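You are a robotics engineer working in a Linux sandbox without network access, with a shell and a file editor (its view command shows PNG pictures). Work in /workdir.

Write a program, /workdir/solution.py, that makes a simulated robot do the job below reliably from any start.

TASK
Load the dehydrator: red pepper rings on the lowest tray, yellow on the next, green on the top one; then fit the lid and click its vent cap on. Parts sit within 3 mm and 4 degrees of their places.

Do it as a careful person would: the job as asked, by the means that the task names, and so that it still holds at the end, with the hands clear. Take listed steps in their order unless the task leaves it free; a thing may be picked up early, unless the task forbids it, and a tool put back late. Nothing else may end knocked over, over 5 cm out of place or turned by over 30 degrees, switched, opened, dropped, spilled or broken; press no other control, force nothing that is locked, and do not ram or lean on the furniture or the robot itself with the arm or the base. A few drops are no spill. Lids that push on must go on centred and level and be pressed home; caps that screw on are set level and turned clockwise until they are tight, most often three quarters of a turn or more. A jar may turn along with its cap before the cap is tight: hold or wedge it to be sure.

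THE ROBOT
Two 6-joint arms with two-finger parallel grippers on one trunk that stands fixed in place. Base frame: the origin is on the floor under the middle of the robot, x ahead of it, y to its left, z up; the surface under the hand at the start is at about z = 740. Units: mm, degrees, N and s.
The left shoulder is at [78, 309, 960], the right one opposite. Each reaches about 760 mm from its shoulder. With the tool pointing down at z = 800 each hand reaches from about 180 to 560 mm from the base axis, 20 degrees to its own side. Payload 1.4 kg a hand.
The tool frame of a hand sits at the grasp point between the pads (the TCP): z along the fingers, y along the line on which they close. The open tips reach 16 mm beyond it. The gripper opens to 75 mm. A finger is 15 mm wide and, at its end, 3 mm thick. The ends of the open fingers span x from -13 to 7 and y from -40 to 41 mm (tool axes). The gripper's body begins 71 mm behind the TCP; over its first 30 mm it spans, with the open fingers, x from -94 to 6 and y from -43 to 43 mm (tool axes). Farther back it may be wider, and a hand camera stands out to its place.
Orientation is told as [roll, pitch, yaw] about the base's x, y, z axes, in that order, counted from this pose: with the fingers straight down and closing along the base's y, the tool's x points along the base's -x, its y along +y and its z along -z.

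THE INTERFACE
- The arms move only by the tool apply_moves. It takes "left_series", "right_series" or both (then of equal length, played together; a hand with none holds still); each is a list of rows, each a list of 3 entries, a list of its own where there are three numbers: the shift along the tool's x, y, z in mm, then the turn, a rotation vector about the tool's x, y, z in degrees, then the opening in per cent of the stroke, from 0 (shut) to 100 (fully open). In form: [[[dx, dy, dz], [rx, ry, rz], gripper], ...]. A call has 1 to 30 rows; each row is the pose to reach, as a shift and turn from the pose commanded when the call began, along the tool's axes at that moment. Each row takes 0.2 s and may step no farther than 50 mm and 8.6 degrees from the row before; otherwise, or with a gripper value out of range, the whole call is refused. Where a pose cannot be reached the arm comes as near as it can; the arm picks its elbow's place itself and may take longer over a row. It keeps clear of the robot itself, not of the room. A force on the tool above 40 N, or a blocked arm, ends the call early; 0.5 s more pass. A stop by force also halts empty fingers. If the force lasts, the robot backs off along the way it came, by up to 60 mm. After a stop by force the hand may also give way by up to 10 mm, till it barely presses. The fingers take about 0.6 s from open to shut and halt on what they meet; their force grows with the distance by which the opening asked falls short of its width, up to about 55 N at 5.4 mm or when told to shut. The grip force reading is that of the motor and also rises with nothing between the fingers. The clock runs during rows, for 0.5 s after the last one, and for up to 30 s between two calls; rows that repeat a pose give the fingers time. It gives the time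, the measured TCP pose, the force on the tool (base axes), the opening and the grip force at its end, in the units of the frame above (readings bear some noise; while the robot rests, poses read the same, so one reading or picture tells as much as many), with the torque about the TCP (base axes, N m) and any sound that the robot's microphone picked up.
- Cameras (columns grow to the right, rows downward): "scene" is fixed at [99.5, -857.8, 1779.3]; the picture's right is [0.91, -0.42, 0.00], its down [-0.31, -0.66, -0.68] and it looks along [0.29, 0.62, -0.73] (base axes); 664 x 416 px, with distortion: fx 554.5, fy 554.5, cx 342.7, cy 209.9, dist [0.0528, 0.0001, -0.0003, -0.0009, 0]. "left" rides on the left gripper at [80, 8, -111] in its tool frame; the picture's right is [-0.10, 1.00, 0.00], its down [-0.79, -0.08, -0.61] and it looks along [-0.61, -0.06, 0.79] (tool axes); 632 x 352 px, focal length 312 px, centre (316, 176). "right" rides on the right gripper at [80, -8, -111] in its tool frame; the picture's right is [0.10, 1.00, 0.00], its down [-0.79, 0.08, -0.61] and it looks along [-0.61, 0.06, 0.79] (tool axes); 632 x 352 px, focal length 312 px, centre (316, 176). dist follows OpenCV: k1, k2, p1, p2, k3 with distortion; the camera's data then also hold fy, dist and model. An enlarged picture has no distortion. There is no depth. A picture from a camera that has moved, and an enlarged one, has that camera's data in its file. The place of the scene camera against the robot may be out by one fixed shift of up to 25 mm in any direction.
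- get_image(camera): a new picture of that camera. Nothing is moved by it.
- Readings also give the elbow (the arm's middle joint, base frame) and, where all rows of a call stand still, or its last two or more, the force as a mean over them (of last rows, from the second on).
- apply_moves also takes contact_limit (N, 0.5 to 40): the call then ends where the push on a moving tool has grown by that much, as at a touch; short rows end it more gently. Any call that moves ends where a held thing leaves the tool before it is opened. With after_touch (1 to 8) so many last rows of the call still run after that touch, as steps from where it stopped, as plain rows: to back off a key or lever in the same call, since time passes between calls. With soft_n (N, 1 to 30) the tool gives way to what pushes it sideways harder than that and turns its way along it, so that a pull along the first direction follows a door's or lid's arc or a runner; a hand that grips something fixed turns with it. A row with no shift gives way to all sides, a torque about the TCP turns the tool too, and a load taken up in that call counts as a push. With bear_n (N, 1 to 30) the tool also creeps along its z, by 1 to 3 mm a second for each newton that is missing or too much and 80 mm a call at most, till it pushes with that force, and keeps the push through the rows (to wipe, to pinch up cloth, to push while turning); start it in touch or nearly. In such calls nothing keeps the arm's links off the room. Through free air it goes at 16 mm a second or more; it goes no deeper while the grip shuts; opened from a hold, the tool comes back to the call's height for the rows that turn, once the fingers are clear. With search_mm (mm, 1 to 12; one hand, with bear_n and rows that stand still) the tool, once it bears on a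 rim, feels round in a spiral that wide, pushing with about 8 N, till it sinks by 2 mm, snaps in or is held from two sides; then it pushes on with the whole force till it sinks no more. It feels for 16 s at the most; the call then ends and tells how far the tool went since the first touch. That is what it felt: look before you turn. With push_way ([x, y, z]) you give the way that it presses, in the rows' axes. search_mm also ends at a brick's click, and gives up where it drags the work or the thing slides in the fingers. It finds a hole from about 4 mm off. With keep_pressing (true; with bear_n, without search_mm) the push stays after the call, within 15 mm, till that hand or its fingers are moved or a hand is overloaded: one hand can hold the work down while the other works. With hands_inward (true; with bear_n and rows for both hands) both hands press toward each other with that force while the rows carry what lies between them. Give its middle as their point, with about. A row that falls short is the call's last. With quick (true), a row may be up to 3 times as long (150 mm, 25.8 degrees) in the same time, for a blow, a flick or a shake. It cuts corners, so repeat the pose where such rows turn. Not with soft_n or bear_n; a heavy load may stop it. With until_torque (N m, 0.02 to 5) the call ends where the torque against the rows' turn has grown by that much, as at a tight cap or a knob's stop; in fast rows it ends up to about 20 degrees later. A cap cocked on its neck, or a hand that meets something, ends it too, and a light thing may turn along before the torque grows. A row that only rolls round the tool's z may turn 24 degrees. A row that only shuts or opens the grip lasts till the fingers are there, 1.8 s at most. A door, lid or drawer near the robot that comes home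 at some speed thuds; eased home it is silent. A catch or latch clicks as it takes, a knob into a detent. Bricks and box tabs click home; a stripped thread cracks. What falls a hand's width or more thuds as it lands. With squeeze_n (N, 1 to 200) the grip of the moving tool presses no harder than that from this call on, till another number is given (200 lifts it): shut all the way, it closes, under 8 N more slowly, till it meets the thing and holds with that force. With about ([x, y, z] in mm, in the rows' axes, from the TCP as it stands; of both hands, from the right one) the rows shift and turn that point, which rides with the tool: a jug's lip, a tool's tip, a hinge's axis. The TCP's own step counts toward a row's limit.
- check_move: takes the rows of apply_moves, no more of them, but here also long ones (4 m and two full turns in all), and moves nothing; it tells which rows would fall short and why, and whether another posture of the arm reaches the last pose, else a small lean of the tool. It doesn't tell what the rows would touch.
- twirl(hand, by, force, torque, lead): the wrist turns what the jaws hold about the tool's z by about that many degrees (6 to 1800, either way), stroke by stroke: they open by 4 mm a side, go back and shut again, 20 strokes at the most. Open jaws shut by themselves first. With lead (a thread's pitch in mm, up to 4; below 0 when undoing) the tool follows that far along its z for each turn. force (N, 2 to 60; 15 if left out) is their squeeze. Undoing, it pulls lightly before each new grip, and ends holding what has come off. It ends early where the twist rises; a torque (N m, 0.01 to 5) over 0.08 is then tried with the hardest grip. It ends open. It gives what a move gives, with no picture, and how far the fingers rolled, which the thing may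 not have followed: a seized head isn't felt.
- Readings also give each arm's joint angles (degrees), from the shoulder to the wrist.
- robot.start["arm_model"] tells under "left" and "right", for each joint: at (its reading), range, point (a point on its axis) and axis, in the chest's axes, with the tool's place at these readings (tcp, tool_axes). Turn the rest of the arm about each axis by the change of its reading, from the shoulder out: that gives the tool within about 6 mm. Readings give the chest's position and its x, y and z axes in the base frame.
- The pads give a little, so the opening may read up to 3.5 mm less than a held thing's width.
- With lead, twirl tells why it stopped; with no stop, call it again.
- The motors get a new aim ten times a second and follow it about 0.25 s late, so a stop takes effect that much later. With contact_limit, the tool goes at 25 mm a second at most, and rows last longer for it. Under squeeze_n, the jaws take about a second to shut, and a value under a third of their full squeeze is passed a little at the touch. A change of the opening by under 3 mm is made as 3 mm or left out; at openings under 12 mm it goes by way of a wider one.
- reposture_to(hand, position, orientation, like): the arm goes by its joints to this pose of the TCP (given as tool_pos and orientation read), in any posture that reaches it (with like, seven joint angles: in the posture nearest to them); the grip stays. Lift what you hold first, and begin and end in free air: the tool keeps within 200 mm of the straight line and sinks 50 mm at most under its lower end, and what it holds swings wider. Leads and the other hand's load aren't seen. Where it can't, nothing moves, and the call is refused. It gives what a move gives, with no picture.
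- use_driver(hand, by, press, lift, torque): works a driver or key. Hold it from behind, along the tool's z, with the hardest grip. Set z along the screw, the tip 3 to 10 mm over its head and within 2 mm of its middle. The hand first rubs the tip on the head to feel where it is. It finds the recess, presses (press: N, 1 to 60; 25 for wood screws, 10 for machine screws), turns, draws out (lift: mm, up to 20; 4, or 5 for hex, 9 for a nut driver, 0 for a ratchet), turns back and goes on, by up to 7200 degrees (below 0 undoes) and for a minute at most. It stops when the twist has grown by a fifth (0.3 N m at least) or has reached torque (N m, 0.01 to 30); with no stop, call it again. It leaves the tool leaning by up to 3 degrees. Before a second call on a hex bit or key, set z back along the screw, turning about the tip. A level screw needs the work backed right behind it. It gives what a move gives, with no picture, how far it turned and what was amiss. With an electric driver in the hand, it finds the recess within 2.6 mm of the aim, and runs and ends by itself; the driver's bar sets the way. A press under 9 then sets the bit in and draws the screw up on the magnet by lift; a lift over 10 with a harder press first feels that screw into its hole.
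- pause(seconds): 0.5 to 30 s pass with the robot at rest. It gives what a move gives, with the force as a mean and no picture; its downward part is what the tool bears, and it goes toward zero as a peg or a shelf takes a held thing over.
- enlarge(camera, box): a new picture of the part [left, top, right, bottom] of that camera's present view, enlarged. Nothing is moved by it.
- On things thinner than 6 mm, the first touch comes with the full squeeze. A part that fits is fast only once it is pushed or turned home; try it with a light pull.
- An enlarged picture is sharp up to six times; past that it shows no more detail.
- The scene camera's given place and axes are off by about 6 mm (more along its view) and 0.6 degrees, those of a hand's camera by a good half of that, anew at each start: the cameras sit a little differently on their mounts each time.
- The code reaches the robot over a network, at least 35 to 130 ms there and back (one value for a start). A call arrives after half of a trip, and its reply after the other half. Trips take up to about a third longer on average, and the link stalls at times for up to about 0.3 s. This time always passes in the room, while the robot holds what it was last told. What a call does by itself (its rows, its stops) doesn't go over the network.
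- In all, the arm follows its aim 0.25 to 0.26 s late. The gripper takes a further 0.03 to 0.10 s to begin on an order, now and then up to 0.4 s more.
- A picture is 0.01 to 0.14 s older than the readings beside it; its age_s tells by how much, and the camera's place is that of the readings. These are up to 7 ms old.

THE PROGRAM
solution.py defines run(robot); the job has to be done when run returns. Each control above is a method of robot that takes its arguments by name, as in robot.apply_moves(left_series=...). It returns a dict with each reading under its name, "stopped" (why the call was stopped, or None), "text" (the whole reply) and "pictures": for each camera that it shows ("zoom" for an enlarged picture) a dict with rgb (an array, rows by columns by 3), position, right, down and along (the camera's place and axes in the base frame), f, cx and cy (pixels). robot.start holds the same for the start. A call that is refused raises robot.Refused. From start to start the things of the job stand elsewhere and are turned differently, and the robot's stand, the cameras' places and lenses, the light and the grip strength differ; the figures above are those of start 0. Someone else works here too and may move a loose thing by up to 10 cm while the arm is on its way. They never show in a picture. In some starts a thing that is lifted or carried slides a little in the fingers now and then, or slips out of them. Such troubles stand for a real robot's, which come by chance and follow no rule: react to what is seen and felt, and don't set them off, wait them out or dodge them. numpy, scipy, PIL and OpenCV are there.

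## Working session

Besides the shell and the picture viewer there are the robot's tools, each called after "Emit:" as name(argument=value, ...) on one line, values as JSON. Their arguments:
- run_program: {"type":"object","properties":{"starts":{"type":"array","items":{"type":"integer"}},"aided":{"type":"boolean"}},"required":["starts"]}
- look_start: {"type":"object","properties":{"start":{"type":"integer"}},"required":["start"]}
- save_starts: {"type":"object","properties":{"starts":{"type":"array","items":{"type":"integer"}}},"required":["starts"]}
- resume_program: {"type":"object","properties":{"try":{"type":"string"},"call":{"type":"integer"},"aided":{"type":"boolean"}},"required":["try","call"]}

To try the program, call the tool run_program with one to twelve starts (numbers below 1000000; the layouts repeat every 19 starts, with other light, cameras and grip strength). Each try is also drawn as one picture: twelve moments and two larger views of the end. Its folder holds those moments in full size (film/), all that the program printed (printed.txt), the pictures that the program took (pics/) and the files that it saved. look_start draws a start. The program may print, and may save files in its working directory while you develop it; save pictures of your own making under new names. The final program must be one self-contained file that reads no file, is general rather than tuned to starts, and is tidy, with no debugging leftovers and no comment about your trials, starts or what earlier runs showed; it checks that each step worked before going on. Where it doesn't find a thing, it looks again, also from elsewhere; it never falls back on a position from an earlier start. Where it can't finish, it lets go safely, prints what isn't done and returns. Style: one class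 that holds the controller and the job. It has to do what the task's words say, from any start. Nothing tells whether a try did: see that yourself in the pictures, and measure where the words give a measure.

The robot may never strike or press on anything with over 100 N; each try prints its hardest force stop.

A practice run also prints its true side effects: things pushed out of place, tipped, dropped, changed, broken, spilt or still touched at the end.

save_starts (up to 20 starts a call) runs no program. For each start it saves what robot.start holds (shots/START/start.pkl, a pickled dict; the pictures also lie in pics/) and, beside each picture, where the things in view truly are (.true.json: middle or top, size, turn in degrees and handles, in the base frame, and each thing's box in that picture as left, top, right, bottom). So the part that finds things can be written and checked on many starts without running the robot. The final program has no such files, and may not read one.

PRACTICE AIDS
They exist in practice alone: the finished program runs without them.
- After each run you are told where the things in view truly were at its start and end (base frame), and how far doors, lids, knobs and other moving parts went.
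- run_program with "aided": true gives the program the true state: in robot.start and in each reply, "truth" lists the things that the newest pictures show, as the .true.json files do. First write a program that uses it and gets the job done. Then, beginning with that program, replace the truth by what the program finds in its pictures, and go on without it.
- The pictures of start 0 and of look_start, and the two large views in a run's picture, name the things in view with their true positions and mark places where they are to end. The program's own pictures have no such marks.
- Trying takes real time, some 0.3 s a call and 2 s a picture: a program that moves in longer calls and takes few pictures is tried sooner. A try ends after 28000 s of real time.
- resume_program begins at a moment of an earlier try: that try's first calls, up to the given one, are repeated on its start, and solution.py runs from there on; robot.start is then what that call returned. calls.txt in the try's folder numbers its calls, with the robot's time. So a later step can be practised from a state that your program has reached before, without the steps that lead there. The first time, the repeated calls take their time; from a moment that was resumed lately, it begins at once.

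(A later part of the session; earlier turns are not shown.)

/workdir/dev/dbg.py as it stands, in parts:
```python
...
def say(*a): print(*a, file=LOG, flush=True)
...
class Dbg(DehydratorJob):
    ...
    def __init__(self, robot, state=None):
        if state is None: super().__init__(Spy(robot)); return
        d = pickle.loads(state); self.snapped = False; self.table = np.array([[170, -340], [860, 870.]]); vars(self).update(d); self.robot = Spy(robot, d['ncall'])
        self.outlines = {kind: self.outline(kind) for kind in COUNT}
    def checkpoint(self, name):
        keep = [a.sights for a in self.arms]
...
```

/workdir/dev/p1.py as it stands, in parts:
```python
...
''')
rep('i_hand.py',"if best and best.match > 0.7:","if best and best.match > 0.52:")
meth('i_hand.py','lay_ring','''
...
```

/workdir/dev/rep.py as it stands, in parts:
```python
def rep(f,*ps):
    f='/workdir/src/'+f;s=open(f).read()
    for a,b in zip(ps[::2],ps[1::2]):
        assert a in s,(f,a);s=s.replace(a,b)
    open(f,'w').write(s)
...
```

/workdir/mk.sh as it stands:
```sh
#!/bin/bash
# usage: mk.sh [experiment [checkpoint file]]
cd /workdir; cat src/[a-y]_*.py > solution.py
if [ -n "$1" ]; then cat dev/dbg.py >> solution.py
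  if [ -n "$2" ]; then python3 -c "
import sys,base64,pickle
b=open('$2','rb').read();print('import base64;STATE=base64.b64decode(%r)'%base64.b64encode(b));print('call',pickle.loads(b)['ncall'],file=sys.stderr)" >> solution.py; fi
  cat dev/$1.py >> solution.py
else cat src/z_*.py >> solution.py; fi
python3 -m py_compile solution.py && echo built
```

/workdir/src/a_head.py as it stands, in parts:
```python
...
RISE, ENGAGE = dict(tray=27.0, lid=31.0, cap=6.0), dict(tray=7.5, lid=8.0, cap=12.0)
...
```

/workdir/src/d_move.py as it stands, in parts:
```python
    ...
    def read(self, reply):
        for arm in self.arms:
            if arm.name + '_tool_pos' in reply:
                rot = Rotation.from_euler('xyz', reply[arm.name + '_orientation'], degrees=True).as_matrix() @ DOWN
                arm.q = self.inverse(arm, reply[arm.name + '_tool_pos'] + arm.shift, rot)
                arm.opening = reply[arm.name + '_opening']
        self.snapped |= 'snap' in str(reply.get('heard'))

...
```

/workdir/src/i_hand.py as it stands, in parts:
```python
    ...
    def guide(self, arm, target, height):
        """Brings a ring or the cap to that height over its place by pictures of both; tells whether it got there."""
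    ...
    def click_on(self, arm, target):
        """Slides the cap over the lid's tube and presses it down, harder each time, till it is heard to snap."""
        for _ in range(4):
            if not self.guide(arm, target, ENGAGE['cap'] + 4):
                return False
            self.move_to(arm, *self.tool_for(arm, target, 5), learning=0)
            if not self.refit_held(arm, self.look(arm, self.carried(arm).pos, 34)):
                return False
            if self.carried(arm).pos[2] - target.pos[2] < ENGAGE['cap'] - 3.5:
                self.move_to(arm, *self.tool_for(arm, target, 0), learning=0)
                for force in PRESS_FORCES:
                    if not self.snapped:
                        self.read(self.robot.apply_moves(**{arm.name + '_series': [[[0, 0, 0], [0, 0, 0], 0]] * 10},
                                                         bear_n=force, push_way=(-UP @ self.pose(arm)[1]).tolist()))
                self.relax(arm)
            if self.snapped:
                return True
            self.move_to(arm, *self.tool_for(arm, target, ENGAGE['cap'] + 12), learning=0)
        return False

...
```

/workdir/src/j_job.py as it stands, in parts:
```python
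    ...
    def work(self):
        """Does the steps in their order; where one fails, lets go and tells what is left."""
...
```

```bash
cd /workdir && cat src/j_job.py src/z_run.py; cat dev/x10.py; cat dev/rep.py
```

```text
    # ---------------------------------------------------------------- the job

    def prepare(self):
        """Calibrates both arms and finds all things."""
        for arm in self.arms:
            self.relax(arm)
        self.base = self.search_base()
        self.base.placed = True
        self.things = [self.base]
        for arm in self.arms:
            if not self.calibrate(arm) and not self.calibrate(arm):
                raise Trouble(f'the {arm.name} arm could not be calibrated')
        self.stack, self.card_foot = [self.base], self.base.pos[0] + 170
        self.survey()
        self.turn_base()

    def relay(self, thing):
        """Brings a thing into the left arm's easy reach, or nearer to it; tells whether there was a way."""
        for planner in (self.plan_relay, self.plan_drag)[:1 + (thing.kind in DRAGS)]:
            plan = min(filter(None, (planner(arm, thing) for arm in self.arms)), key=lambda plan: plan.cost, default=None)
            if plan is None:
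                continue
            plan = self.inspect(plan.arm, thing) and planner(plan.arm, thing)
            if plan and planner == self.plan_drag:
                self.drag(thing, plan)
            elif plan and self.take(plan.arm, thing, plan) and not self.set_down(plan.arm, plan.target):
                self.set_aside(plan.arm)
            if plan is not None:
                return True
        return False

    def choose(self, things, targets):
        """The handiest grip by which the left arm can bring one of the things to one of the targets."""
        choices = [Record(thing=thing, target=target, **vars(self.best_grip(self.left, thing, target)))
                   for thing, target in itertools.product(things, targets)]
        return min(choices, key=lambda choice: choice.cost)

    def fetch(self, kind, targets):
        """Takes a thing of the kind into the left hand, relaying it if need be, and carries it over a target.

        Returns that target, or None if a step failed; the hand is then empty."""
        arm = self.left
        for _ in range(5):
            if not self.search(kind, 1, self.base.pos):
                return None
            things = list(filter(self.is_on_top, self.loose(kind))) or self.loose(kind)
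            choice = self.choose(things, targets)
            if choice.cost < HANDY or not any(map(self.relay, sorted(things, key=lambda thing: self.gap(thing.pos, arm.axis)))):
                break
        else:
            return None
        on_top = self.is_on_top(choice.thing)
        if not (on_top or self.inspect(arm, choice.thing)):
            return None
        choice = self.choose([choice.thing], targets)
        if choice.cost == np.inf or not (on_top or kind in COLOURS or self.rehearse(choice)) or not self.take(arm, choice.thing, choice):
            return None
        target = self.handiest(arm, choice.target)
        if target and self.carry_to(arm, target):
            return target
        self.set_aside(arm)
        return None

    def rehearse(self, choice):
        """Measures the dehydrator from just over the pose in which the hand will fit a part that hides it."""
        arm, target = self.left, choice.target
        arm.held = Record(kind=target.kind, pos=-choice.pos @ choice.rot, rot=choice.rot.T)
        target, arm.grip = self.handiest(arm, target), STROKE
        pose, arm.held = self.tool_for(arm, target, 15), None
        self.travel(arm, self.inverse(arm, pose[0] + HOVER * UP, pose[1], LEAST_BEND))
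        if self.refit_stack(self.look(arm)) is not None:
            self.move_to(arm, *pose)
        shift = self.refit_stack(self.look(arm))
        self.rise(arm)
        choice.target.pos = self.place_on_top(target.kind).pos
        return shift is not None

    def add_part(self, kind):
        """Fits a tray, the lid or the cap onto the stack."""
        fit = self.click_on if kind == 'cap' else self.seat
        for _ in range(10):
            if self.check_part(kind):
                return
            target = self.fetch(kind, [self.place_on_top(kind)])
            if target and fit(self.left, target):
                self.let_go(self.left)
            elif target:
                self.set_aside(self.left)
        raise Trouble(f'the {NAMES[kind]} could not be fitted')

    def add_rings(self, colour):
        """Lays four rings of the colour on the top tray, and again where one is off its place."""
        for _ in range(20):
            empty = self.check_rings(colour)
            if not empty:
                return
            target = self.fetch(colour, empty)
            if target and self.guide(self.left, target, 3):
                self.let_go(self.left)
            elif target:
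                self.set_aside(self.left)
        raise Trouble(f'the {colour} rings could not all be laid')

    def clear_base(self):
        """Moves the small things that the full stack would put out of reach."""
        tall = Record(kind='base', pos=self.base.pos + (3 * RISE['tray'] + 5) * UP, rot=np.eye(3), placed=True)
        for _ in range(8):
            near = [thing for thing in self.loose(*COLOURS, 'cap') if self.gap(thing.pos, tall.pos) < 320]
            self.things.append(tall)
            cut_off = [thing for thing in near if min(self.best_grip(arm, thing).cost for arm in self.arms) > HANDY]
            self.forget(tall)
            if not any(map(self.relay, cut_off)):
                return

    def work(self):
        """Does the steps in their order; where one fails, lets go and tells what is left."""
        steps = [('find the parts', self.prepare), ('clear the room round the base', self.clear_base)]
        for colour in COLOURS:
            steps += [(f'fit the tray for the {colour} rings', partial(self.add_part, 'tray')),
                      (f'lay the {colour} rings', partial(self.add_rings, colour))]
        steps += [('fit the lid', partial(self.add_part, 'lid')), ('click the vent cap on', partial(self.add_part, 'cap'))]
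        try:
            while steps:
                steps[0][1]()
                del steps[0]
        except (Trouble, self.robot.Refused) as trouble:
            print(f'Stopped: {trouble}. Not done: ' + '; '.join(name for name, _ in steps) + '.')
        for arm in self.arms:
            self.withdraw(arm)

    def withdraw(self, arm):
        """Sets down what the hand still holds and takes it out of the way."""
        try:
            if arm.held:
                self.set_aside(arm)
            self.park(arm)
        except (Trouble, self.robot.Refused) as trouble:
            print(f'The {arm.name} hand could not be cleared: {trouble}.')


def run(robot):
    DehydratorJob(robot).work()
class X(Dbg):
    def st(s,name):
        a=s.left;r=s.robot.last
        say(name,s.robot.n,'F',r.get('left_wrist_force'),'T',r.get('left_ft_torque'),'tool',s.pose(a)[0].round(1),'open',a.opening,r.get('text','').split('\n')[0][:300], [l for l in r.get('text','').split('\n') if 'sound' in l])
    def main(s):
        a=s.left
        s.find_stack()
        target=s.handiest(a,s.fetch('cap',[s.place_on_top('cap')]))
        s.carry_to(a,target)
        for h in (26,19,19,19):
            sh=s.refit_stack(s.look(a));target.pos=target.pos+sh
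            s.refit_held(a,s.look(a,s.carried(a).pos,30))
            pose=s.tool_for(a,target,h)
            if s.pose(a)[0][2]>pose[0][2]+5: s.move_to(a,*pose)
            elif not s.settle(a,*pose,(1.5,1.5,.4,40,40,30),a.held.pos,3): break
        s.checkpoint('caphover');say('target',s.show(target))
        for h in (12,8,4,0):
            s.move_to(a,*s.tool_for(a,target,h),learning=0);s.st('down%d'%h)
            s.refit_held(a,s.look(a,s.carried(a).pos,30))
        for n in (8,16,24,30):
            r=s.robot.apply_moves(left_series=[[[0,0,0],[0,0,0],0]]*10,bear_n=n,push_way=(-UP@s.pose(a)[1]).tolist());s.read(r);s.st('bear%d'%n)
            if n==8: say(r['text'])
            s.refit_held(a,s.look(a,s.carried(a).pos,30))
        s.relax(a);c=s.let_go(a);s.refit(s.look(a),c);s.find_stack()
def run(robot): X(robot,STATE).main()
def rep(f,*ps):
    f='/workdir/src/'+f;s=open(f).read()
    for a,b in zip(ps[::2],ps[1::2]):
        assert a in s,(f,a);s=s.replace(a,b)
    open(f,'w').write(s)
def meth(f,name,new):
    import re
    f='/workdir/src/'+f;s=open(f).read()
    m=re.search(r'(    @staticmethod\n)?    def %s\(.*?\n\n(?=    (def |@|# --)|\Z)'%name,s,re.S);assert m,name
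    open(f,'w').write(s[:m.start()]+(new.strip('\n')+'\n\n' if new else '')+s[m.end():])
```

```bash
cd /workdir && python3 - <<'E'
import sys;sys.path.insert(0,'dev')
from rep import *
rep('d_move.py',"self.snapped |= 'snap' in str(reply.get('heard'))","self.snapped |= 'heard: snap' in reply.get('text', '')")
rep('i_hand.py','''        for _ in range(4):
            if not self.guide(arm, target, ENGAGE['cap'] + 4):''','''        self.snapped = False
        for _ in range(4):
            if not self.guide(arm, target, ENGAGE['cap'] + 4):''')
E
grep -h "snap" runs/024_start4/log.txt | head -3
cat > dev/full.py <<'E'
def run(robot):
    x = Dbg(robot); x.work(); say('END', x.robot.n, x.robot.time)
E
./mk.sh full
```

```text
  !! TEXT 990 apply_moves ['heard: snap']
built
```

Emit:
run_program(starts=[0,1,2,6], aided=true)

```text
start 0: the program ran to its end; ended at 5059 s after 2068 calls; force stops 2, the hardest at 40 N; side effects: none; picture: runs/025_start0/film.png
truly, at the start (base frame, mm): dehydrator base middle [513.0, 168.0, 771.0], turned -90.0 degrees; drying tray middle [374.0, 406.0, 757.0], turned -4.0 degrees; red pepper ring middle [420.0, -213.0, 758.0], turned 95.0 degrees; red pepper ring middle [327.0, -104.0, 758.0], turned 25.0 degrees; red pepper ring middle [515.0, -211.0, 758.0], turned -164.0 degrees; red pepper ring middle [331.0, 30.0, 758.0], turned -35.0 degrees; drying tray middle [408.0, 646.0, 757.0], turned 7.0 degrees; yellow pepper ring middle [684.0, 164.0, 748.0], turned 42.0 degrees; yellow pepper ring middle [459.0, -300.0, 758.0], turned -155.0 degrees; yellow pepper ring middle [376.0, -375.0, 748.0], turned -81.0 degrees; yellow pepper ring middle [546.0, -372.0, 748.0], turned -77.0 degrees; drying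 tray middle [619.0, 422.0, 757.0], turned 5.0 degrees; green pepper ring middle [683.0, 56.0, 748.0], turned -60.0 degrees; green pepper ring middle [333.0, -275.0, 758.0], turned 35.0 degrees; green pepper ring middle [413.0, -58.0, 758.0], turned 1.0 degrees; green pepper ring middle [500.0, -133.0, 758.0], turned 165.0 degrees
truly, at the end (base frame, mm): dehydrator base middle [513.0, 168.0, 771.0], turned -90.0 degrees; drying tray middle [512.0, 168.0, 812.0], turned -40.0 degrees; red pepper ring middle [551.0, 206.0, 807.0], turned 0.0 degrees; red pepper ring middle [550.0, 129.0, 807.0], turned 1.0 degrees; red pepper ring middle [474.0, 206.0, 807.0], turned 0.0 degrees; drying tray middle [513.0, 167.0, 839.0], turned -60.0 degrees; yellow pepper ring middle [679.0, 162.0, 748.0], turned 43.0 degrees; yellow pepper ring middle [474.0, 129.0, 834.0], turned -90.0 degrees; yellow pepper ring middle [474.0, 206.0, 834.0], turned 0.0 degrees; yellow pepper ring middle [553.0, 208.0, 834.0], turned -91.0 degrees; drying tray middle [619.0, 422.0, 757.0], turned 5.0 degrees; green pepper ring middle [632.0, 23.0, 748.0], turned -54.0 degrees; green pepper ring middle [333.0, -275.0, 758.0], turned 35.0 degrees; dehydrator lid middle [744.0, -228.0, 759.0], turned -40.0 degrees; vent cap middle [315.0, 195.0, 749.0], turned -120.0 degrees; large maple chopping board middle [416.0, -143.0, 745.0], turned -88.0 degrees
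Stopped: the yellow rings could not all be laid. Not done: lay the yellow rings; fit the tray for the green rings; lay the green rings; fit the lid; click the vent cap on.

start 1: the program ran to its end; ended at 1293 s after 795 calls; force stops 0; side effects: none; picture: runs/025_start1/film.png
truly, at the start (base frame, mm): dehydrator base middle [413.0, 318.0, 771.0], turned -90.0 degrees; drying tray middle [283.0, 585.0, 757.0], turned 3.0 degrees; red pepper ring middle [329.0, -63.0, 758.0], turned 12.0 degrees; red pepper ring middle [520.0, -46.0, 748.0], turned 88.0 degrees; red pepper ring middle [514.0, -160.0, 748.0], turned -173.0 degrees; red pepper ring middle [236.0, 106.0, 758.0], turned 55.0 degrees; drying tray middle [323.0, 835.0, 757.0], turned -81.0 degrees; yellow pepper ring middle [349.0, 149.0, 758.0], turned -151.0 degrees; yellow pepper ring middle [331.0, -148.0, 758.0], turned 28.0 degrees; yellow pepper ring middle [241.0, -65.0, 758.0], turned 37.0 degrees; yellow pepper ring middle [419.0, -193.0, 758.0], turned 128.0 degrees; drying tray middle [526.0, 580.0, 757.0], turned 14.0 degrees; green pepper ring middle [456.0, 54.0, 758.0], turned -10.0 degrees; green pepper ring middle [274.0, -234.0, 748.0], turned -56.0 degrees; green pepper ring middle [583.0, 377.0, 748.0], turned -30.0 degrees; green pepper ring middle [328.0, 24.0, 758.0], turned 67.0 degrees
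truly, at the end (base frame, mm): dehydrator base middle [413.0, 318.0, 771.0], turned -90.0 degrees; drying tray middle [413.0, 318.0, 812.0], turned -50.0 degrees; red pepper ring middle [373.0, 280.0, 807.0], turned 91.0 degrees; red pepper ring middle [452.0, 279.0, 807.0], turned 90.0 degrees; red pepper ring middle [451.0, 357.0, 807.0], turned 180.0 degrees; red pepper ring middle [374.0, 358.0, 807.0], turned 90.0 degrees; drying tray middle [414.0, 318.0, 866.0], turned -140.0 degrees; yellow pepper ring middle [374.0, 357.0, 834.0], turned -90.0 degrees; yellow pepper ring middle [452.0, 357.0, 834.0], turned 90.0 degrees; yellow pepper ring middle [373.0, 279.0, 834.0], turned 89.0 degrees; yellow pepper ring middle [452.0, 279.0, 834.0], turned 180.0 degrees; drying tray middle [413.0, 318.0, 839.0], turned -20.0 degrees; green pepper ring middle [374.0, 356.0, 861.0], turned -1.0 degrees; green pepper ring middle [451.0, 280.0, 861.0], turned -1.0 degrees; green pepper ring middle [451.0, 357.0, 861.0], turned -1.0 degrees; green pepper ring middle [373.0, 279.0, 861.0], turned 89.0 degrees

start 2: the program ran to its end; ended at 1338 s after 817 calls; force stops 0; side effects: none; picture: runs/025_start2/film.png
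truly, at the start (base frame, mm): dehydrator base middle [440.0, 220.0, 771.0], turned -87.0 degrees; drying tray middle [277.0, 454.0, 757.0], turned 3.0 degrees; red pepper ring middle [325.0, -150.0, 758.0], turned 10.0 degrees; red pepper ring middle [239.0, -64.0, 758.0], turned 23.0 degrees; red pepper ring middle [411.0, -149.0, 758.0], turned 73.0 degrees; red pepper ring middle [252.0, 51.0, 758.0], turned -102.0 degrees; drying tray middle [308.0, 696.0, 757.0], turned 7.0 degrees; yellow pepper ring middle [326.0, 21.0, 758.0], turned 82.0 degrees; yellow pepper ring middle [336.0, -332.0, 748.0], turned 41.0 degrees; yellow pepper ring middle [238.0, -148.0, 758.0], turned 36.0 degrees; yellow pepper ring middle [438.0, -276.0, 758.0], turned 114.0 degrees; drying tray middle [528.0, 509.0, 757.0], turned -11.0 degrees; green pepper ring middle [437.0, -49.0, 758.0], turned 106.0 degrees; green pepper ring middle [304.0, -233.0, 758.0], turned 151.0 degrees; green pepper ring middle [471.0, 48.0, 755.0], turned -178.0 degrees; green pepper ring middle [328.0, -62.0, 758.0], turned 65.0 degrees
truly, at the end (base frame, mm): dehydrator base middle [440.0, 220.0, 771.0], turned -87.0 degrees; drying tray middle [440.0, 218.0, 839.0], turned -57.0 degrees; red pepper ring middle [480.0, 183.0, 807.0], turned 94.0 degrees; red pepper ring middle [402.0, 178.0, 807.0], turned 93.0 degrees; red pepper ring middle [476.0, 260.0, 807.0], turned 93.0 degrees; red pepper ring middle [398.0, 256.0, 807.0], turned -88.0 degrees; drying tray middle [439.0, 219.0, 812.0], turned -67.0 degrees; yellow pepper ring middle [400.0, 255.0, 834.0], turned 93.0 degrees; yellow pepper ring middle [481.0, 182.0, 834.0], turned -177.0 degrees; yellow pepper ring middle [402.0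, 177.0, 834.0], turned 3.0 degrees; yellow pepper ring middle [476.0, 260.0, 834.0], turned 92.0 degrees; drying tray middle [441.0, 218.0, 866.0], turned -47.0 degrees; green pepper ring middle [481.0, 183.0, 861.0], turned 94.0 degrees; green pepper ring middle [477.0, 259.0, 861.0], turned -86.0 degrees; green pepper ring middle [405.0, 178.0, 861.0], turned 95.0 degrees; green pepper ring middle [400.0, 255.0, 861.0], turned 92.0 degrees

start 6: the program crashed; ended at 697 s after 369 calls; force stops 0; side effects: dh tray is still touched; picture: runs/025_start6/film.png
truly, at the start (base frame, mm): dehydrator base middle [509.0, 362.0, 771.0], turned -89.0 degrees; drying tray middle [393.0, 613.0, 757.0], turned 0.0 degrees; red pepper ring middle [635.0, 190.0, 748.0], turned -65.0 degrees; red pepper ring middle [345.0, 95.0, 758.0], turned 23.0 degrees; red pepper ring middle [427.0, -183.0, 748.0], turned 82.0 degrees; red pepper ring middle [345.0, 181.0, 758.0], turned 53.0 degrees; drying tray middle [408.0, 846.0, 757.0], turned 7.0 degrees; yellow pepper ring middle [534.0, 138.0, 758.0], turned 65.0 degrees; yellow pepper ring middle [430.0, -77.0, 758.0], turned 25.0 degrees; yellow pepper ring middle [401.0, 4.0, 758.0], turned 98.0 degrees; yellow pepper ring middle [517.0, -78.0, 758.0], turned 40.0 degrees; drying tray middle [626.0, 630.0, 757.0], turned 14.0 degrees; green pepper ring middle [640.0, -166.0, 748.0], turned 50.0 degrees; green pepper ring middle [351.0, -144.0, 754.0], turned -12.0 degrees; green pepper ring middle [668.0, 345.0, 748.0], turned -29.0 degrees; green pepper ring middle [433.0, 96.0, 758.0], turned 64.0 degrees
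truly, at the end (base frame, mm): dehydrator base middle [509.0, 362.0, 771.0], turned -89.0 degrees; drying tray middle [510.0, 364.0, 812.0], turned -30.0 degrees; red pepper ring middle [548.0, 405.0, 807.0], turned 179.0 degrees; red pepper ring middle [469.0, 402.0, 807.0], turned 91.0 degrees; red pepper ring middle [549.0, 326.0, 807.0], turned -178.0 degrees; red pepper ring middle [470.0, 324.0, 807.0], turned 91.0 degrees; drying tray middle [406.0, 839.0, 784.0], turned 7.0 degrees; yellow pepper ring middle [534.0, 138.0, 758.0], turned 65.0 degrees; yellow pepper ring middle [430.0, -77.0, 758.0], turned 25.0 degrees; yellow pepper ring middle [401.0, 4.0, 758.0], turned 98.0 degrees; yellow pepper ring middle [517.0, -78.0, 758.0], turned 40.0 degrees; drying tray middle [626.0, 630.0, 757.0], turned 14.0 degrees; green pepper ring middle [640.0, -166.0, 748.0], turned 50.0 degrees; green pepper ring middle [351.0, -144.0, 754.0], turned -12.0 degrees; green pepper ring middle [668.0, 345.0, 748.0], turned -29.0 degrees; green pepper ring middle [433.0, 96.0, 758.0], turned 64.0 degrees
Traceback (most recent call last):
  File "solution.py", line 1607, in run
    x = Dbg(robot); x.work(); say('END', x.robot.n, x.robot.time)
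                    ~~~~~~^^
  File "solution.py", line 1511, in work
    steps[0][1]()
    ~~~~~~~~~~~^^
  File "solution.py", line 1595, in g
    self.tag = name; r = f(self, *a, **k)
                         ~^^^^^^^^^^^^^^^
  File "solution.py", line 1471, in add_part
    target = self.fetch(kind, [self.place_on_top(kind)])
  File "solution.py", line 1435, in fetch
    if choice.cost < HANDY or not any(map(self.relay, sorted(things, key=lambda thing: self.gap(thing.pos, arm.axis)))):
                                  ~~~^^^^^^^^^^^^^^^^^^^^^^^^^^^^^^^^^^^^^^^^^^^^^^^^^^^^^^^^^^^^^^^^^^^^^^^^^^^^^^^^^^
  File "solution.py", line 1595, in g
    self.tag = name; r = f(self, *a, **k)
                         ~^^^^^^^^^^^^^^^
  File "solution.py", line 1413, in relay
    elif plan and self.take(plan.arm, thing, plan) and not self.set_down(plan.arm, plan.target):
                  ~~~~~~~~~^^^^^^^^^^^^^^^^^^^^^^^
  File "solution.py", line 1595, in g
    self.tag = name; r = f(self, *a, **k)
                         ~^^^^^^^^^^^^^^^
  File "solution.py", line 1262, in take
    if self.refit_held(arm, self.look(arm)):
       ~~~~~~~~~~~~~~~^^^^^^^^^^^^^^^^^^^^^
  File "solution.py", line 1235, in refit_held
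    fits = [thing] if self.refit(view, thing, 6, (5, 6 * DEG), turns) else []
                      ~~~~~~~~~~^^^^^^^^^^^^^^^^^^^^^^^^^^^^^^^^^^^^^
  File "solution.py", line 1578, in refit
    p0 = thing.pos; ok = super().refit(view, thing, *a, **k); f = self.last_fit; t = self.true(thing.kind, thing.pos)
                         ~~~~~~~~~~~~~^^^^^^^^^^^^^^^^^^^^^^
  File "solution.py", line 1094, in refit
    self.turn_to_spokes(view, thing)
    ~~~~~~~~~~~~~~~~~~~^^^^^^^^^^^^^
  File "solution.py", line 525, in turn_to_spokes
    seen = self.sample(view.free, pixels) > 0.99
           ~~~~~~~~~~~^^^^^^^^^^^^^^^^^^^
  File "solution.py", line 252, in sample
    grid = pixels.reshape(-1, pixels.shape[-2], 2).astype('f4')
           ~~~~~~~~~~~~~~^^^^^^^^^^^^^^^^^^^^^^^^^
ValueError: cannot reshape array of size 0 into shape (0,2)
```

```bash
cd /workdir; for s in 1 2; do echo "== $s"; grep -E '^[<>C]|!!|FAIL|END' runs/025_start$s/log.txt | grep -vE '^>(in_place|check_rings|guide|inspect)|^<check' | cut -c1-130; done
```

```text
== 1
>survey 41
CHECKPOINT survey call 76 time 152.7
  !! TEXT 82 apply_moves ['head pan, tilt: [19.6, 64.5]']
    mv 83 l dq [-47.7 -61.   73.5 -42.6  -0.9 -31.3] err [  7.7    9.72 -11.8    7.18   0.13   5.04] xyz [16.7 27.3 24.5] FAIL
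  !! TEXT 85 apply_moves ['head pan, tilt: [19.6, 64.5]']
    mv 86 l dq [  7.8  -3.7   8.5  -5.3 -16.1 -35. ] err [-7.65  3.6  -8.46  5.21 15.1  32.47] xyz [13.4 -3.9 24.5] FAIL
  !! TEXT 88 apply_moves ['head pan, tilt: [19.6, 64.5]']
    mv 89 l dq [-16.3  -8.2  10.9  -6.4  10.9  15.3] err [ 15.65   7.7  -10.69   6.25 -10.5  -14.75] xyz [14.8 38.4 25. ] FAIL
>clear_base 90
CHECKPOINT 1_clear_base call 90 time 175.1
>add_part 90 tray
>check_part 90 tray
>rehearse 94 cost 1.3 tilt 0
>take 99 left tray [288.6 594.3 775.4] yaw -0.0 lean 0.4 cost 1.3 tilt 0
>seat 110 left tray [421.  325.6 829.1] yaw -49.5 lean 0.0
>check_part 116 tray
CHECKPOINT 2_add_part call 118 time 228.2
>add_rings 118 red
>take 122 left red [336.4 -57.8 767.4] yaw 12.0 lean 1.8 cost 2.9 tilt 0
<in_place FAILED
>take 153 left red [378.9 286.8 815. ] yaw 91.2 lean 0.0 cost 6.6 tilt 10
>take 187 left red [242.3 110.1 764. ] yaw -33.9 lean 3.5 cost 4.1 tilt 10
>take 214 left red [530.9 -38.4 756.8] yaw -1.1 lean 1.0 cost 6.8 tilt 30
>relay 240 red [ 524.  -152.5  755.8] yaw 6.8 lean 0.2
>take 243 right red [ 523.8 -155.   753.1] yaw 8.4 lean 0.4 cost 1.7 tilt 5
>set_down 252 right red [350. -60. 766.] yaw -51.1 lean 0.0
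>take 261 left red [348.3 -62.7 766.9] yaw -49.9 lean 0.9 cost 4.1 tilt 0
<in_place FAILED
>take 296 left red [458.9 366.2 815.3] yaw -90.2 lean 0.0 cost 6.8 tilt 5
CHECKPOINT 2_add_rings call 330 time 535.9
>add_part 330 tray
>check_part 330 tray
>rehearse 334 cost 1.9 tilt 20
>take 339 left tray [532.7 590.9 776.7] yaw 0.0 lean 0.5 cost 1.9 tilt 20
>seat 349 left tray [422.3 325.9 856.4] yaw -29.5 lean 0.0
>check_part 357 tray
CHECKPOINT 3_add_part call 359 time 590.5
>add_rings 359 yellow
>take 363 left yellow [249.9 -60.5 766.7] yaw 38.0 lean 0.4 cost 2.6 tilt 5
>take 390 left yellow [356.8 154.4 767.4] yaw 29.3 lean 1.6 cost 3.1 tilt 0
>take 417 left yellow [ 340.9 -143.4  769.6] yaw 28.1 lean 0.7 cost 5.1 tilt 15
>take 454 left yellow [ 440.4 -198.3  759.3] yaw 35.6 lean 4.2 cost 8.0 tilt 35
   refit v225 yellow [460.1 287.5 843.3] yaw 90.6 lean 0.1 d [-1.9 -0.2  0.5] m 0.69 s 0.62 FAIL | true [442. 280. 845.] -177.0 1
   refit v225 yellow [463.9 287.8 842.4] yaw 90.6 lean 0.1 d [-5.  -0.4  1.2] m 0.67 s 0.62 FAIL | true [442. 280. 845.] -177.0 1
<guide FAILED
>set_aside 476 left
>set_down 476 left yellow [410. 555. 756.] yaw 36.1 lean 0.0
>take 486 left yellow [401.7 548.4 759.7] yaw 39.4 lean 1.4 cost 3.8 tilt 5
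CHECKPOINT 3_add_rings call 520 time 841.4
>add_part 520 tray
>check_part 520 tray
>rehearse 524 cost 4.4 tilt 30
>take 529 left tray [327.5 847.6 782.5] yaw 0.0 lean 1.0 cost 4.4 tilt 30
>seat 539 left tray [422.2 324.8 883.5] yaw -59.5 lean 0.0
>check_part 547 tray
CHECKPOINT 4_add_part call 549 time 901.4
>add_rings 549 green
>take 553 left green [336.6  28.9 766.4] yaw -22.3 lean 1.0 cost 2.8 tilt 0
>take 580 left green [465.4  61.9 765.7] yaw -8.3 lean 1.3 cost 3.1 tilt 0
<in_place FAILED
>take 608 left green [379.7 364.5 868.8] yaw -1.5 lean 0.0 cost 3.9 tilt 0
>take 635 left green [ 284.8 -232.2  756.6] yaw 35.2 lean 0.9 cost 5.9 tilt 25
>take 666 left green [591.6 385.7 756. ] yaw -30.5 lean 0.8 cost 6.4 tilt 25
CHECKPOINT 4_add_rings call 709 time 1132.2
>add_part 709 lid
>check_part 709 lid
>relay 711 lid [698.2 -27.4 774.8] yaw 0.0 lean 0.5
>take 714 right lid [697.8 -27.3 774.3] yaw -0.0 lean 0.6 cost 10.0 tilt 50
>set_down 723 right lid [365.    0.  788.5] yaw -44.5 lean 0.0
>rehearse 732 cost 0.1 tilt 0
>take 737 left lid [364.4  -0.4 786.1] yaw -0.0 lean 1.1 cost 0.1 tilt 0
>seat 747 left lid [421.  326.2 913.7] yaw 40.5 lean 0.0
>check_part 754 lid
CHECKPOINT 5_add_part call 756 time 1232.4
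>add_part 756 cap
>check_part 756 cap
>rehearse 760 cost 0.5 tilt 0
>take 765 left cap [264.5 438.4 758.2] yaw 41.9 lean 1.1 cost 0.5 tilt 0
>click_on 775 left cap [422.7 326.4 918.7] yaw 0.5 lean 0.0
  !! TEXT 787 apply_moves ['head pan, tilt: [19.6, 64.5]', 'heard: snap']
>check_part 790 cap
CHECKPOINT 6_add_part call 793 time 1287.6
END 795 1293.2
== 2
>survey 40
CHECKPOINT survey call 65 time 114.7
>clear_base 74
CHECKPOINT 1_clear_base call 74 time 147.8
>add_part 74 tray
>check_part 74 tray
>rehearse 78 cost 1.4 tilt 5
>take 83 left tray [303.5 699.3 777.4] yaw 0.0 lean 0.7 cost 1.4 tilt 5
>seat 95 left tray [436.2 216.2 829.3] yaw -77.0 lean 0.0
>check_part 100 tray
CHECKPOINT 2_add_part call 102 time 205.5
>add_rings 102 red
>take 106 left red [246.9  48.  765.8] yaw -10.5 lean 0.1 cost 4.2 tilt 10
>take 134 left red [ 320.6 -153.9  768.2] yaw 10.4 lean 1.2 cost 4.4 tilt 5
<in_place FAILED
>take 164 left red [395.4 178.4 815.1] yaw -178.0 lean 0.0 cost 6.8 tilt 0
<in_place FAILED
>take 195 left red [472.4 180.6 815.1] yaw 92.6 lean 0.0 cost 6.3 tilt 0
>take 230 left red [232.9 -68.4 765.9] yaw 23.4 lean 0.1 cost 5.1 tilt 10
>take 261 left red [ 407.2 -154.2  767.2] yaw -16.8 lean 1.4 cost 6.9 tilt 30
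CHECKPOINT 2_add_rings call 298 time 485.5
>add_part 298 tray
>check_part 298 tray
>rehearse 302 cost 0.2 tilt 5
>take 307 left tray [271.8 455.5 774.8] yaw -0.0 lean 0.4 cost 0.2 tilt 5
>seat 317 left tray [434.5 217.4 856.4] yaw -57.0 lean 0.0
>check_part 325 tray
CHECKPOINT 3_add_part call 327 time 541.5
>add_rings 327 yellow
>take 331 left yellow [321.7  17.5 765.6] yaw -8.5 lean 1.9 cost 3.0 tilt 5
>take 361 left yellow [ 231.3 -153.3  766.3] yaw 35.4 lean 0.3 cost 5.3 tilt 10
>relay 390 yellow [ 426.5 -281.7  765.9] yaw 23.5 lean 0.5
>take 393 right yellow [ 425.6 -281.6  766.5] yaw 23.6 lean 0.9 cost 0.8 tilt 10
>set_down 401 right yellow [365.  15. 766.] yaw -43.1 lean 0.0
>take 410 left yellow [369.5  16.7 765.7] yaw -41.1 lean 0.4 cost 3.6 tilt 0
>relay 439 yellow [ 322.9 -336.1  755.9] yaw -49.1 lean 0.1
>take 442 right yellow [ 322.5 -335.8  756.1] yaw -49.4 lean 0.5 cost 1.1 tilt 5
>set_down 450 right yellow [320.  30. 766.] yaw -46.1 lean 0.0
>take 460 left yellow [324.3  29.3 765.2] yaw -45.4 lean 0.7 cost 3.6 tilt 5
CHECKPOINT 3_add_rings call 497 time 819.6
>add_part 497 tray
>check_part 497 tray
>rehearse 501 cost 0.9 tilt 15
>take 506 left tray [523.9 510.4 775.2] yaw 0.0 lean 0.3 cost 0.9 tilt 15
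  !! STOPPED 515 apply_moves stopped in row 6 (left hand): the held thing left the tool; the commanded pose is now the measured on
    mv 516 l dq [-36.9 -33.6  50.1 -16.9  -0.3   0.8] err [ 36.07  32.53 -47.62  14.45   0.28  -0.81] xyz [ 89.9 287.2 -23.3] FAIL
>set_aside 517 left
>check_part 520 tray
>rehearse 524 cost 0.9 tilt 15
>take 529 left tray [532.3 511.3 775.3] yaw 0.0 lean 0.4 cost 0.9 tilt 15
>seat 539 left tray [437.  216.7 883.5] yaw -37.0 lean 0.0
>check_part 548 tray
CHECKPOINT 4_add_part call 550 time 918.7
>add_rings 550 green
>take 554 left green [322.8 -65.8 766.8] yaw -24.8 lean 0.9 cost 2.9 tilt 0
>take 586 left green [467.7  42.8 756.1] yaw 4.9 lean 0.2 cost 3.9 tilt 5
>take 621 left green [434.  -52.2 765.4] yaw 15.1 lean 1.6 cost 3.9 tilt 10
>take 651 left green [ 298.1 -239.4  768.1] yaw -29.0 lean 1.3 cost 7.3 tilt 30
<in_place FAILED
>take 692 left green [475.3 260.7 868.7] yaw 95.9 lean 0.0 cost 6.1 tilt 10
CHECKPOINT 4_add_rings call 729 time 1174.8
>add_part 729 lid
>check_part 729 lid
>relay 731 lid [ 632.5 -192.8  776.8] yaw 0.0 lean 0.4
>take 734 right lid [ 633.2 -195.5  776.8] yaw 0.0 lean 0.4 cost 3.0 tilt 30
>set_down 746 right lid [335.  -60.  788.5] yaw -52.6 lean 0.0
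>rehearse 755 cost 0.2 tilt 5
>take 760 left lid [338.6 -62.5 787.6] yaw -0.0 lean 1.2 cost 0.2 tilt 5
   refit v360 lid [438.4 216.8 954.1] yaw 43.1 lean 0.1 d [ 0.9  2.9 -1. ] m 0.31 s 0.59 FAIL 
>seat 771 left lid [437.3 216.4 914.2] yaw 43.0 lean 0.0
>check_part 776 lid
CHECKPOINT 5_add_part call 778 time 1276.1
>add_part 778 cap
>check_part 778 cap
>rehearse 782 cost 0.8 tilt 0
>take 787 left cap [259.9 128.8 756.4] yaw -0.6 lean 1.3 cost 0.8 tilt 0
>click_on 797 left cap [437.2 214.9 918.9] yaw 48.0 lean 0.0
  !! TEXT 809 apply_moves ['heard: snap']
>check_part 812 cap
CHECKPOINT 6_add_part call 815 time 1331.5
END 817 1337.5
```

View /workdir/runs/025_start1/film.png

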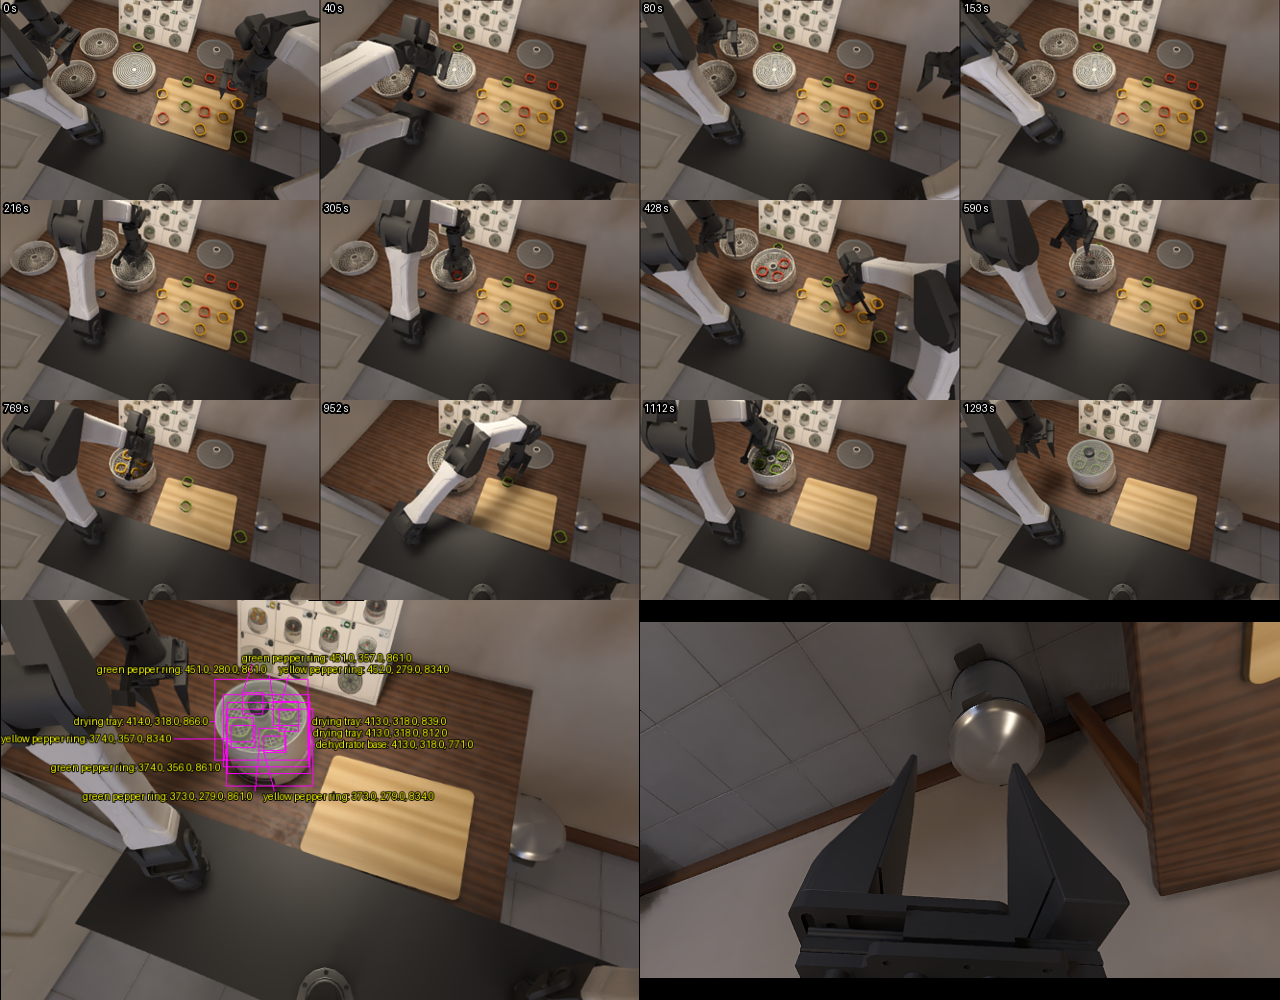

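```bash
cd /workdir && for s in 0 1 2 6; do d=runs/025_start$s; ls -l --time-style=full-iso $d/v001.pkl $d/log.txt $d/film.png $d/calls.txt| awk '{print $7,$9}'; ls $d/v*.pkl | wc -l; done; df -h . | tail -1; sed -n 80,90p runs/025_start1/calls.txt | cut -c1-400; nproc
```

```text
00:00:00.000000000 runs/025_start0/calls.txt
00:00:00.000000000 runs/025_start0/film.png
02:33:57.723240392 runs/025_start0/log.txt
00:27:32.004048564 runs/025_start0/v001.pkl
765
00:00:00.000000000 runs/025_start1/calls.txt
00:00:00.000000000 runs/025_start1/film.png
01:03:14.221354147 runs/025_start1/log.txt
00:27:27.051821947 runs/025_start1/v001.pkl
373
00:00:00.000000000 runs/025_start2/calls.txt
00:00:00.000000000 runs/025_start2/film.png
01:04:31.261356529 runs/025_start2/log.txt
00:27:28.247740479 runs/025_start2/v001.pkl
379
00:00:00.000000000 runs/025_start6/calls.txt
00:00:00.000000000 runs/025_start6/film.png
00:43:05.805316784 runs/025_start6/log.txt
00:27:32.262679149 runs/025_start6/v001.pkl
167
/dev/vda        252G  3.9G   78G   5% /
80 165.3 s apply_moves
81 167.5 s apply_moves
82 170.5 s apply_moves
83 171.2 s reposture_to
84 171.3 s get_image
85 172.4 s apply_moves
86 173.2 s reposture_to
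87 173.2 s get_image
88 174.4 s apply_moves
89 175.1 s reposture_to
90 175.2 s get_image
2
```

```bash
cd /workdir && for s in 0 ; do echo "== $s"; grep -E '^[<>C]|!!|FAIL|END' runs/025_start$s/log.txt | grep -vE '^>(in_place|check_rings|guide|inspect)|^<check' | cut -c1-150 | head -90; done
```

```text
== 0
>survey 40
CHECKPOINT survey call 103 time 234.1
>clear_base 113
>relay 113 yellow [672.5 176.8 755.6] yaw -47.7 lean 0.5
>drag 115 yellow [676.3 170.4 758. ] yaw -47.6 lean 0.3 cost 10.1 tilt 40
   refit v48 yellow [676.3 170.4 758. ] yaw -47.6 lean 0.3 d [5.9 1.3 0. ] m 0.34 s 1.00 FAIL | true [684. 164. 756.] 42.0 0
>relay 117 green [677.4  61.3 756.2] yaw 30.2 lean 0.5
>drag 121 green [681.5  59.6 757.9] yaw 31.1 lean 0.4 cost 11.1 tilt 50
   refit v51 green [681.5  59.6 757.9] yaw 31.1 lean 0.4 d [ 4.2  5.8 -3.5] m 0.35 s 1.00 FAIL | true [683.  56. 756.] -60.0 0
>relay 123 green [681.5  59.6 757.9] yaw 31.1 lean 0.4
>drag 125 green [672.6  60.5 754.3] yaw 30.9 lean 0.6 cost 11.6 tilt 45
   refit v53 green [672.6  60.5 754.3] yaw 30.9 lean 0.6 d [1.9 1.2 2.7] m 0.36 s 1.00 FAIL | true [683.  56. 756.] -60.0 0
>relay 127 green [672.6  60.5 754.3] yaw 30.9 lean 0.6
>drag 129 green [679.7  57.9 756.7] yaw 30.7 lean 0.8 cost 10.8 tilt 50
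   refit v55 green [679.7  57.9 756.7] yaw 30.7 lean 0.8 d [ 0.   4.2 -1.8] m 0.41 s 1.00 FAIL | true [683.  56. 756.] -60.0 0
>relay 131 green [679.7  57.9 756.7] yaw 30.7 lean 0.8
>drag 133 green [673.4  60.4 755.6] yaw 30.3 lean 0.8 cost 10.9 tilt 45
   refit v57 green [673.4  60.4 755.6] yaw 30.3 lean 0.8 d [4.5 1.3 0.9] m 0.38 s 1.00 FAIL | true [683.  56. 756.] -60.0 0
>relay 135 green [673.4  60.4 755.6] yaw 30.3 lean 0.8
>drag 139 green [676.   60.3 757.3] yaw 30.5 lean 1.1 cost 11.1 tilt 50
>relay 145 yellow [674.5 169.1 758.4] yaw -47.5 lean 0.6
>drag 147 yellow [678.7 168.1 756.1] yaw -48.0 lean 0.2 cost 10.6 tilt 40
  !! STOPPED 150 apply_moves stopped in row 10 (left hand): the force on the tool passed its limit at 40 N (the readings are from after the stop); the
    mv 151 l dq [ 0.1  5.1 -5.  -0.3 -0.3 -0.1] err [ 0.41 -0.15  4.19 -4.58 -2.05 -0.17] xyz [ -0.1  -1.2 -14.6] FAIL
  !! STOPPED 152 apply_moves stopped in row 8 (left hand): the force on the tool passed its limit at 40 N (the readings are from after the stop); the 
    mv 153 l dq [-0.4  1.5 -4.2  3.2  2.1  0.2] err [ 0.41 -0.18  5.46 -4.04 -1.52 -0.17] xyz [ -7.6   1.1 -23. ] FAIL
>relay 155 yellow [622.4 272.4 756.7] yaw -47.7 lean 0.4
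<inspect FAILED
CHECKPOINT 1_clear_base call 159 time 366.2
>add_part 159 tray
>check_part 159 tray
>rehearse 163 cost 1.4 tilt 5
>take 168 left tray [357.8 415.1 773.5] yaw -0.0 lean 0.6 cost 1.4 tilt 5
>seat 178 left tray [499.8 172.8 827.9] yaw -39.5 lean 0.0
>check_part 188 tray
CHECKPOINT 2_add_part call 190 time 428.6
>add_rings 190 red
>take 194 left red [317.9  30.9 767.2] yaw -33.0 lean 0.4 cost 2.8 tilt 0
>take 224 left red [ 317.1 -105.9  772.4] yaw 25.9 lean 1.3 cost 3.4 tilt 5
>take 261 left red [ 409.6 -215.6  771.5] yaw 6.0 lean 1.4 cost 9.6 tilt 35
   refit v114 red [535.9 211.3 848.4] yaw 89.8 lean 1.0 d [ 1.6 -0.  -0.6] m 0.93 s 0.79 FAIL | true [548. 202. 848.] 178.0 1
   refit v114 red [546.7 210.9 850.4] yaw 88.8 lean 18.9 d [ 0.5 -3.3 -0. ] m 0.54 s 0.83 FAIL | true [548. 202. 848.] 178.0 1
>set_aside 275 left
>set_down 275 left red [440. 495. 756.] yaw 27.2 lean 0.0
>take 285 left red [439.7 493.1 754.8] yaw 27.0 lean 0.9 cost 4.5 tilt 0
<in_place FAILED
>take 326 left red [539.  215.  813.9] yaw -91.3 lean 0.0 cost 7.9 tilt 10
<in_place FAILED
>take 351 left red [540.8 212.5 816.9] yaw -88.7 lean 0.0 cost 8.0 tilt 10
   refit v152 tray [504.3 173.4 831. ] yaw -39.8 lean 0.0 d [5.2 0.2 0.5] m 0.46 s 0.35 FAIL | true [512. 168. 829.] -40.0 0
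<guide FAILED
>set_aside 362 left
>set_down 362 left red [440. 495. 756.] yaw 27.2 lean 0.0
>take 372 left red [440.5 492.4 755.1] yaw 27.9 lean 0.6 cost 4.1 tilt 0
<in_place FAILED
>take 411 left red [537.2 215.9 815.3] yaw -87.6 lean 0.0 cost 8.0 tilt 10
>relay 437 red [ 507.7 -205.7  765.8] yaw 17.8 lean 0.2
>take 440 right red [ 512.2 -207.8  762.9] yaw 17.4 lean 0.5 cost 0.3 tilt 5
   refit v189 red [ 506.4 -207.2  793.8] yaw 18.2 lean 24.4 d [ 1.7  3.1 -1.7] m 0.33 s 0.74 FAIL | true [ 511. -212.  803.] -164.0 1
>set_down 448 right red [320.   0. 766.] yaw -49.1 lean 0.0
>take 457 left red [314.7  -0.8 768. ] yaw -49.6 lean 0.5 cost 4.0 tilt 0
   refit v209 tray [499.6 175.3 828.2] yaw -39.8 lean 0.0 d [-4.3 -4.7 -1.6] m 0.36 s 0.28 FAIL | true [512. 168. 829.] -40.0 0
<in_place FAILED
<in_place FAILED
>take 495 left red [540.8 133.  814.6] yaw 89.3 lean 0.0 cost 7.4 tilt 15
<in_place FAILED
>take 537 left red [539.7 138.3 814.3] yaw 91.7 lean 0.0 cost 7.4 tilt 15
CHECKPOINT 2_add_rings call 574 time 1051.0
>add_part 574 tray
>check_part 574 tray
>rehearse 578 cost 0.5 tilt 10
>take 583 left tray [388.5 658.4 774.6] yaw 0.0 lean 1.1 cost 0.5 tilt 10
>seat 593 left tray [499.3 173.6 855. ] yaw -69.5 lean 0.0
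>check_part 601 tray
CHECKPOINT 3_add_part call 603 time 1112.7
>add_rings 603 yellow
>relay 605 yellow [667.7 172.2 756.3] yaw -41.7 lean 0.3
<inspect FAILED
>relay 609 yellow [ 375.9 -372.4  756. ] yaw 11.0 lean 0.0
>take 612 right yellow [ 371.2 -374.7  759. ] yaw 13.1 lean 16.8 cost 1.0 tilt 10
   refit v272 yellow [ 371.5 -375.   795.6] yaw 10.1 lean 14.0 d [-0.3  0.3  0.1] m 0.26 s 0.63 FAIL | true [ 375. -376.  797.] -81.0 0
   refit v272 yellow [ 376.1 -373.9  785.4] yaw 9.8 lean 37.9 d [ 0.6  0.3 -0. ] m 0.36 s 0.81 FAIL | true [ 375. -376.  797.] -81.0 0
>set_aside 620 right
>set_down 620 right yellow [305. -60. 766.] yaw -55.8 lean 0.0
   refit v273 yellow [301.1 -59.5 802.7] yaw 34.4 lean 0.9 d [ 0.2 -0.1  1.1] m 0.35 s 0.64 FAIL | true [310. -58. 802.] -56.0 14
<take FAILED
>take 629 left yellow [299.3 -62.4 770.6] yaw 32.2 lean 1.9 cost 2.7 tilt 5
>relay 660 yellow [ 463.1 -331.8  756.4] yaw 24.3 lean 1.0
>take 663 right yellow [ 456.3 -297.7  763.8] yaw 26.8 lean 1.2 cost 0.5 tilt 0
>set_down 672 right yellow [320.   0. 766.] yaw -49.1 lean 0.0
```

```bash
cd /workdir && cat dev/sv.py dev/off.py; cd dev; python3 sv.py 025_start0 48 51 114 189 272 273 raw
```

```text
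# usage: sv.py run ids...   shows views with the program's idea of the things
from off import *
g,j=offline();globals().update(g)
run=glob.glob('/workdir/runs/%s*'%sys.argv[1])[0];ims=[];raw='raw' in sys.argv
for k in [a for a in sys.argv[2:] if a.isdigit()]:
    f='%s/v%03d.pkl'%(run,int(k));d=pickle.load(open(f,'rb'));held=getattr(d['arm'],'held',None);v=loadv(j,f)
    th=[] if raw else [t for t in d.get('things',[]) if t.pos is not None and j.gap(t.pos,v.tcp)<400]
    if held and not raw: th.append(Record(kind=held.kind,pos=v.tcp+v.tool@held.pos,rot=v.tool@held.rot))
    im=draw(j,v,th);cv2.putText(im,'v%s %s'%(k,d['tag']),(4,14),0,.5,(255,255,0));ims.append(im)
mont(ims,2 if len(ims)<7 else 3);print('ok')
import sys,pickle,glob,json,time,numpy as np
from PIL import Image
np.set_printoptions(precision=2,suppress=True,linewidth=170)
def build(names):
    g={};exec(compile(''.join(open(f'/workdir/src/{n}.py').read() for n in names),'core','exec'),g);return g
import cv2
def draw(j,v,things,sc=1,crop=None):
    im=cv2.resize(np.clip(255*(np.maximum(v.rgb,0)/255)**.7,0,255).astype('u1'),None,fx=sc,fy=sc,interpolation=cv2.INTER_CUBIC)
    m=cv2.resize(v.free,None,fx=sc,fy=sc)<.5;im[m,2]=np.minimum(im[m,2].astype(int)+50,255)
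    for t in things:
        if t is None: continue
        if isinstance(t,np.ndarray): cv2.circle(im,tuple(((j.project(v,t)+.5)*sc).astype(int)),3,(255,0,255),-1);continue
        S=j.in_sight(v,t,j.outlines[t.kind])
        for p in j.project(v,t.pos+S[:,:3]@t.rot.T): cv2.circle(im,tuple(np.round((p+.5)*sc-.5).astype(int)),0,(0,255,255),-1)
        p=j.project(v,t.pos)*sc;cv2.putText(im,'%s %.2f %.2f'%(t.kind[0],getattr(t,'match',0),getattr(t,'shown',0)),(int(p[0])-20,int(p[1])),0,.35,(255,255,255))
    return im
def mont(ims,cols,name='/workdir/dev/m1.png'):
    h=max(i.shape[0] for i in ims);w=max(i.shape[1] for i in ims);rows=-(-len(ims)//cols);o=np.zeros((rows*h,cols*w,3),'u1')
    for k,i in enumerate(ims): o[k//cols*h:k//cols*h+i.shape[0],k%cols*w:k%cols*w+i.shape[1]]=i
    Image.fromarray(o).save(name)
def offline(extra=()):
    import os
    g=build(sorted(f[:-3] for f in os.listdir('/workdir/src') if f.endswith('.py')));C=g['DehydratorJob'];j=C.__new__(C)
    j.outlines={k:j.outline(k) for k in g['COUNT']};j.things=[];return g,j
def loadv(j,f,errors=None,white=None):
    d=pickle.load(open(f,'rb'));a=d['arm'];a.sights=[0]*d['nsights'];a.held=None;a.shift=getattr(a,'shift',np.zeros(3))
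    if errors is not None: a.errors=errors;a.sights=[0]
    if white is not None: a.white=white
    v=j.view_of(a,dict(d['pic'],rgb=cv2.imdecode(d['png'],1)));v.tag=d['tag'];v.truth=d['truth'];v.file=f;v.call=d['call'];return v
ok
```

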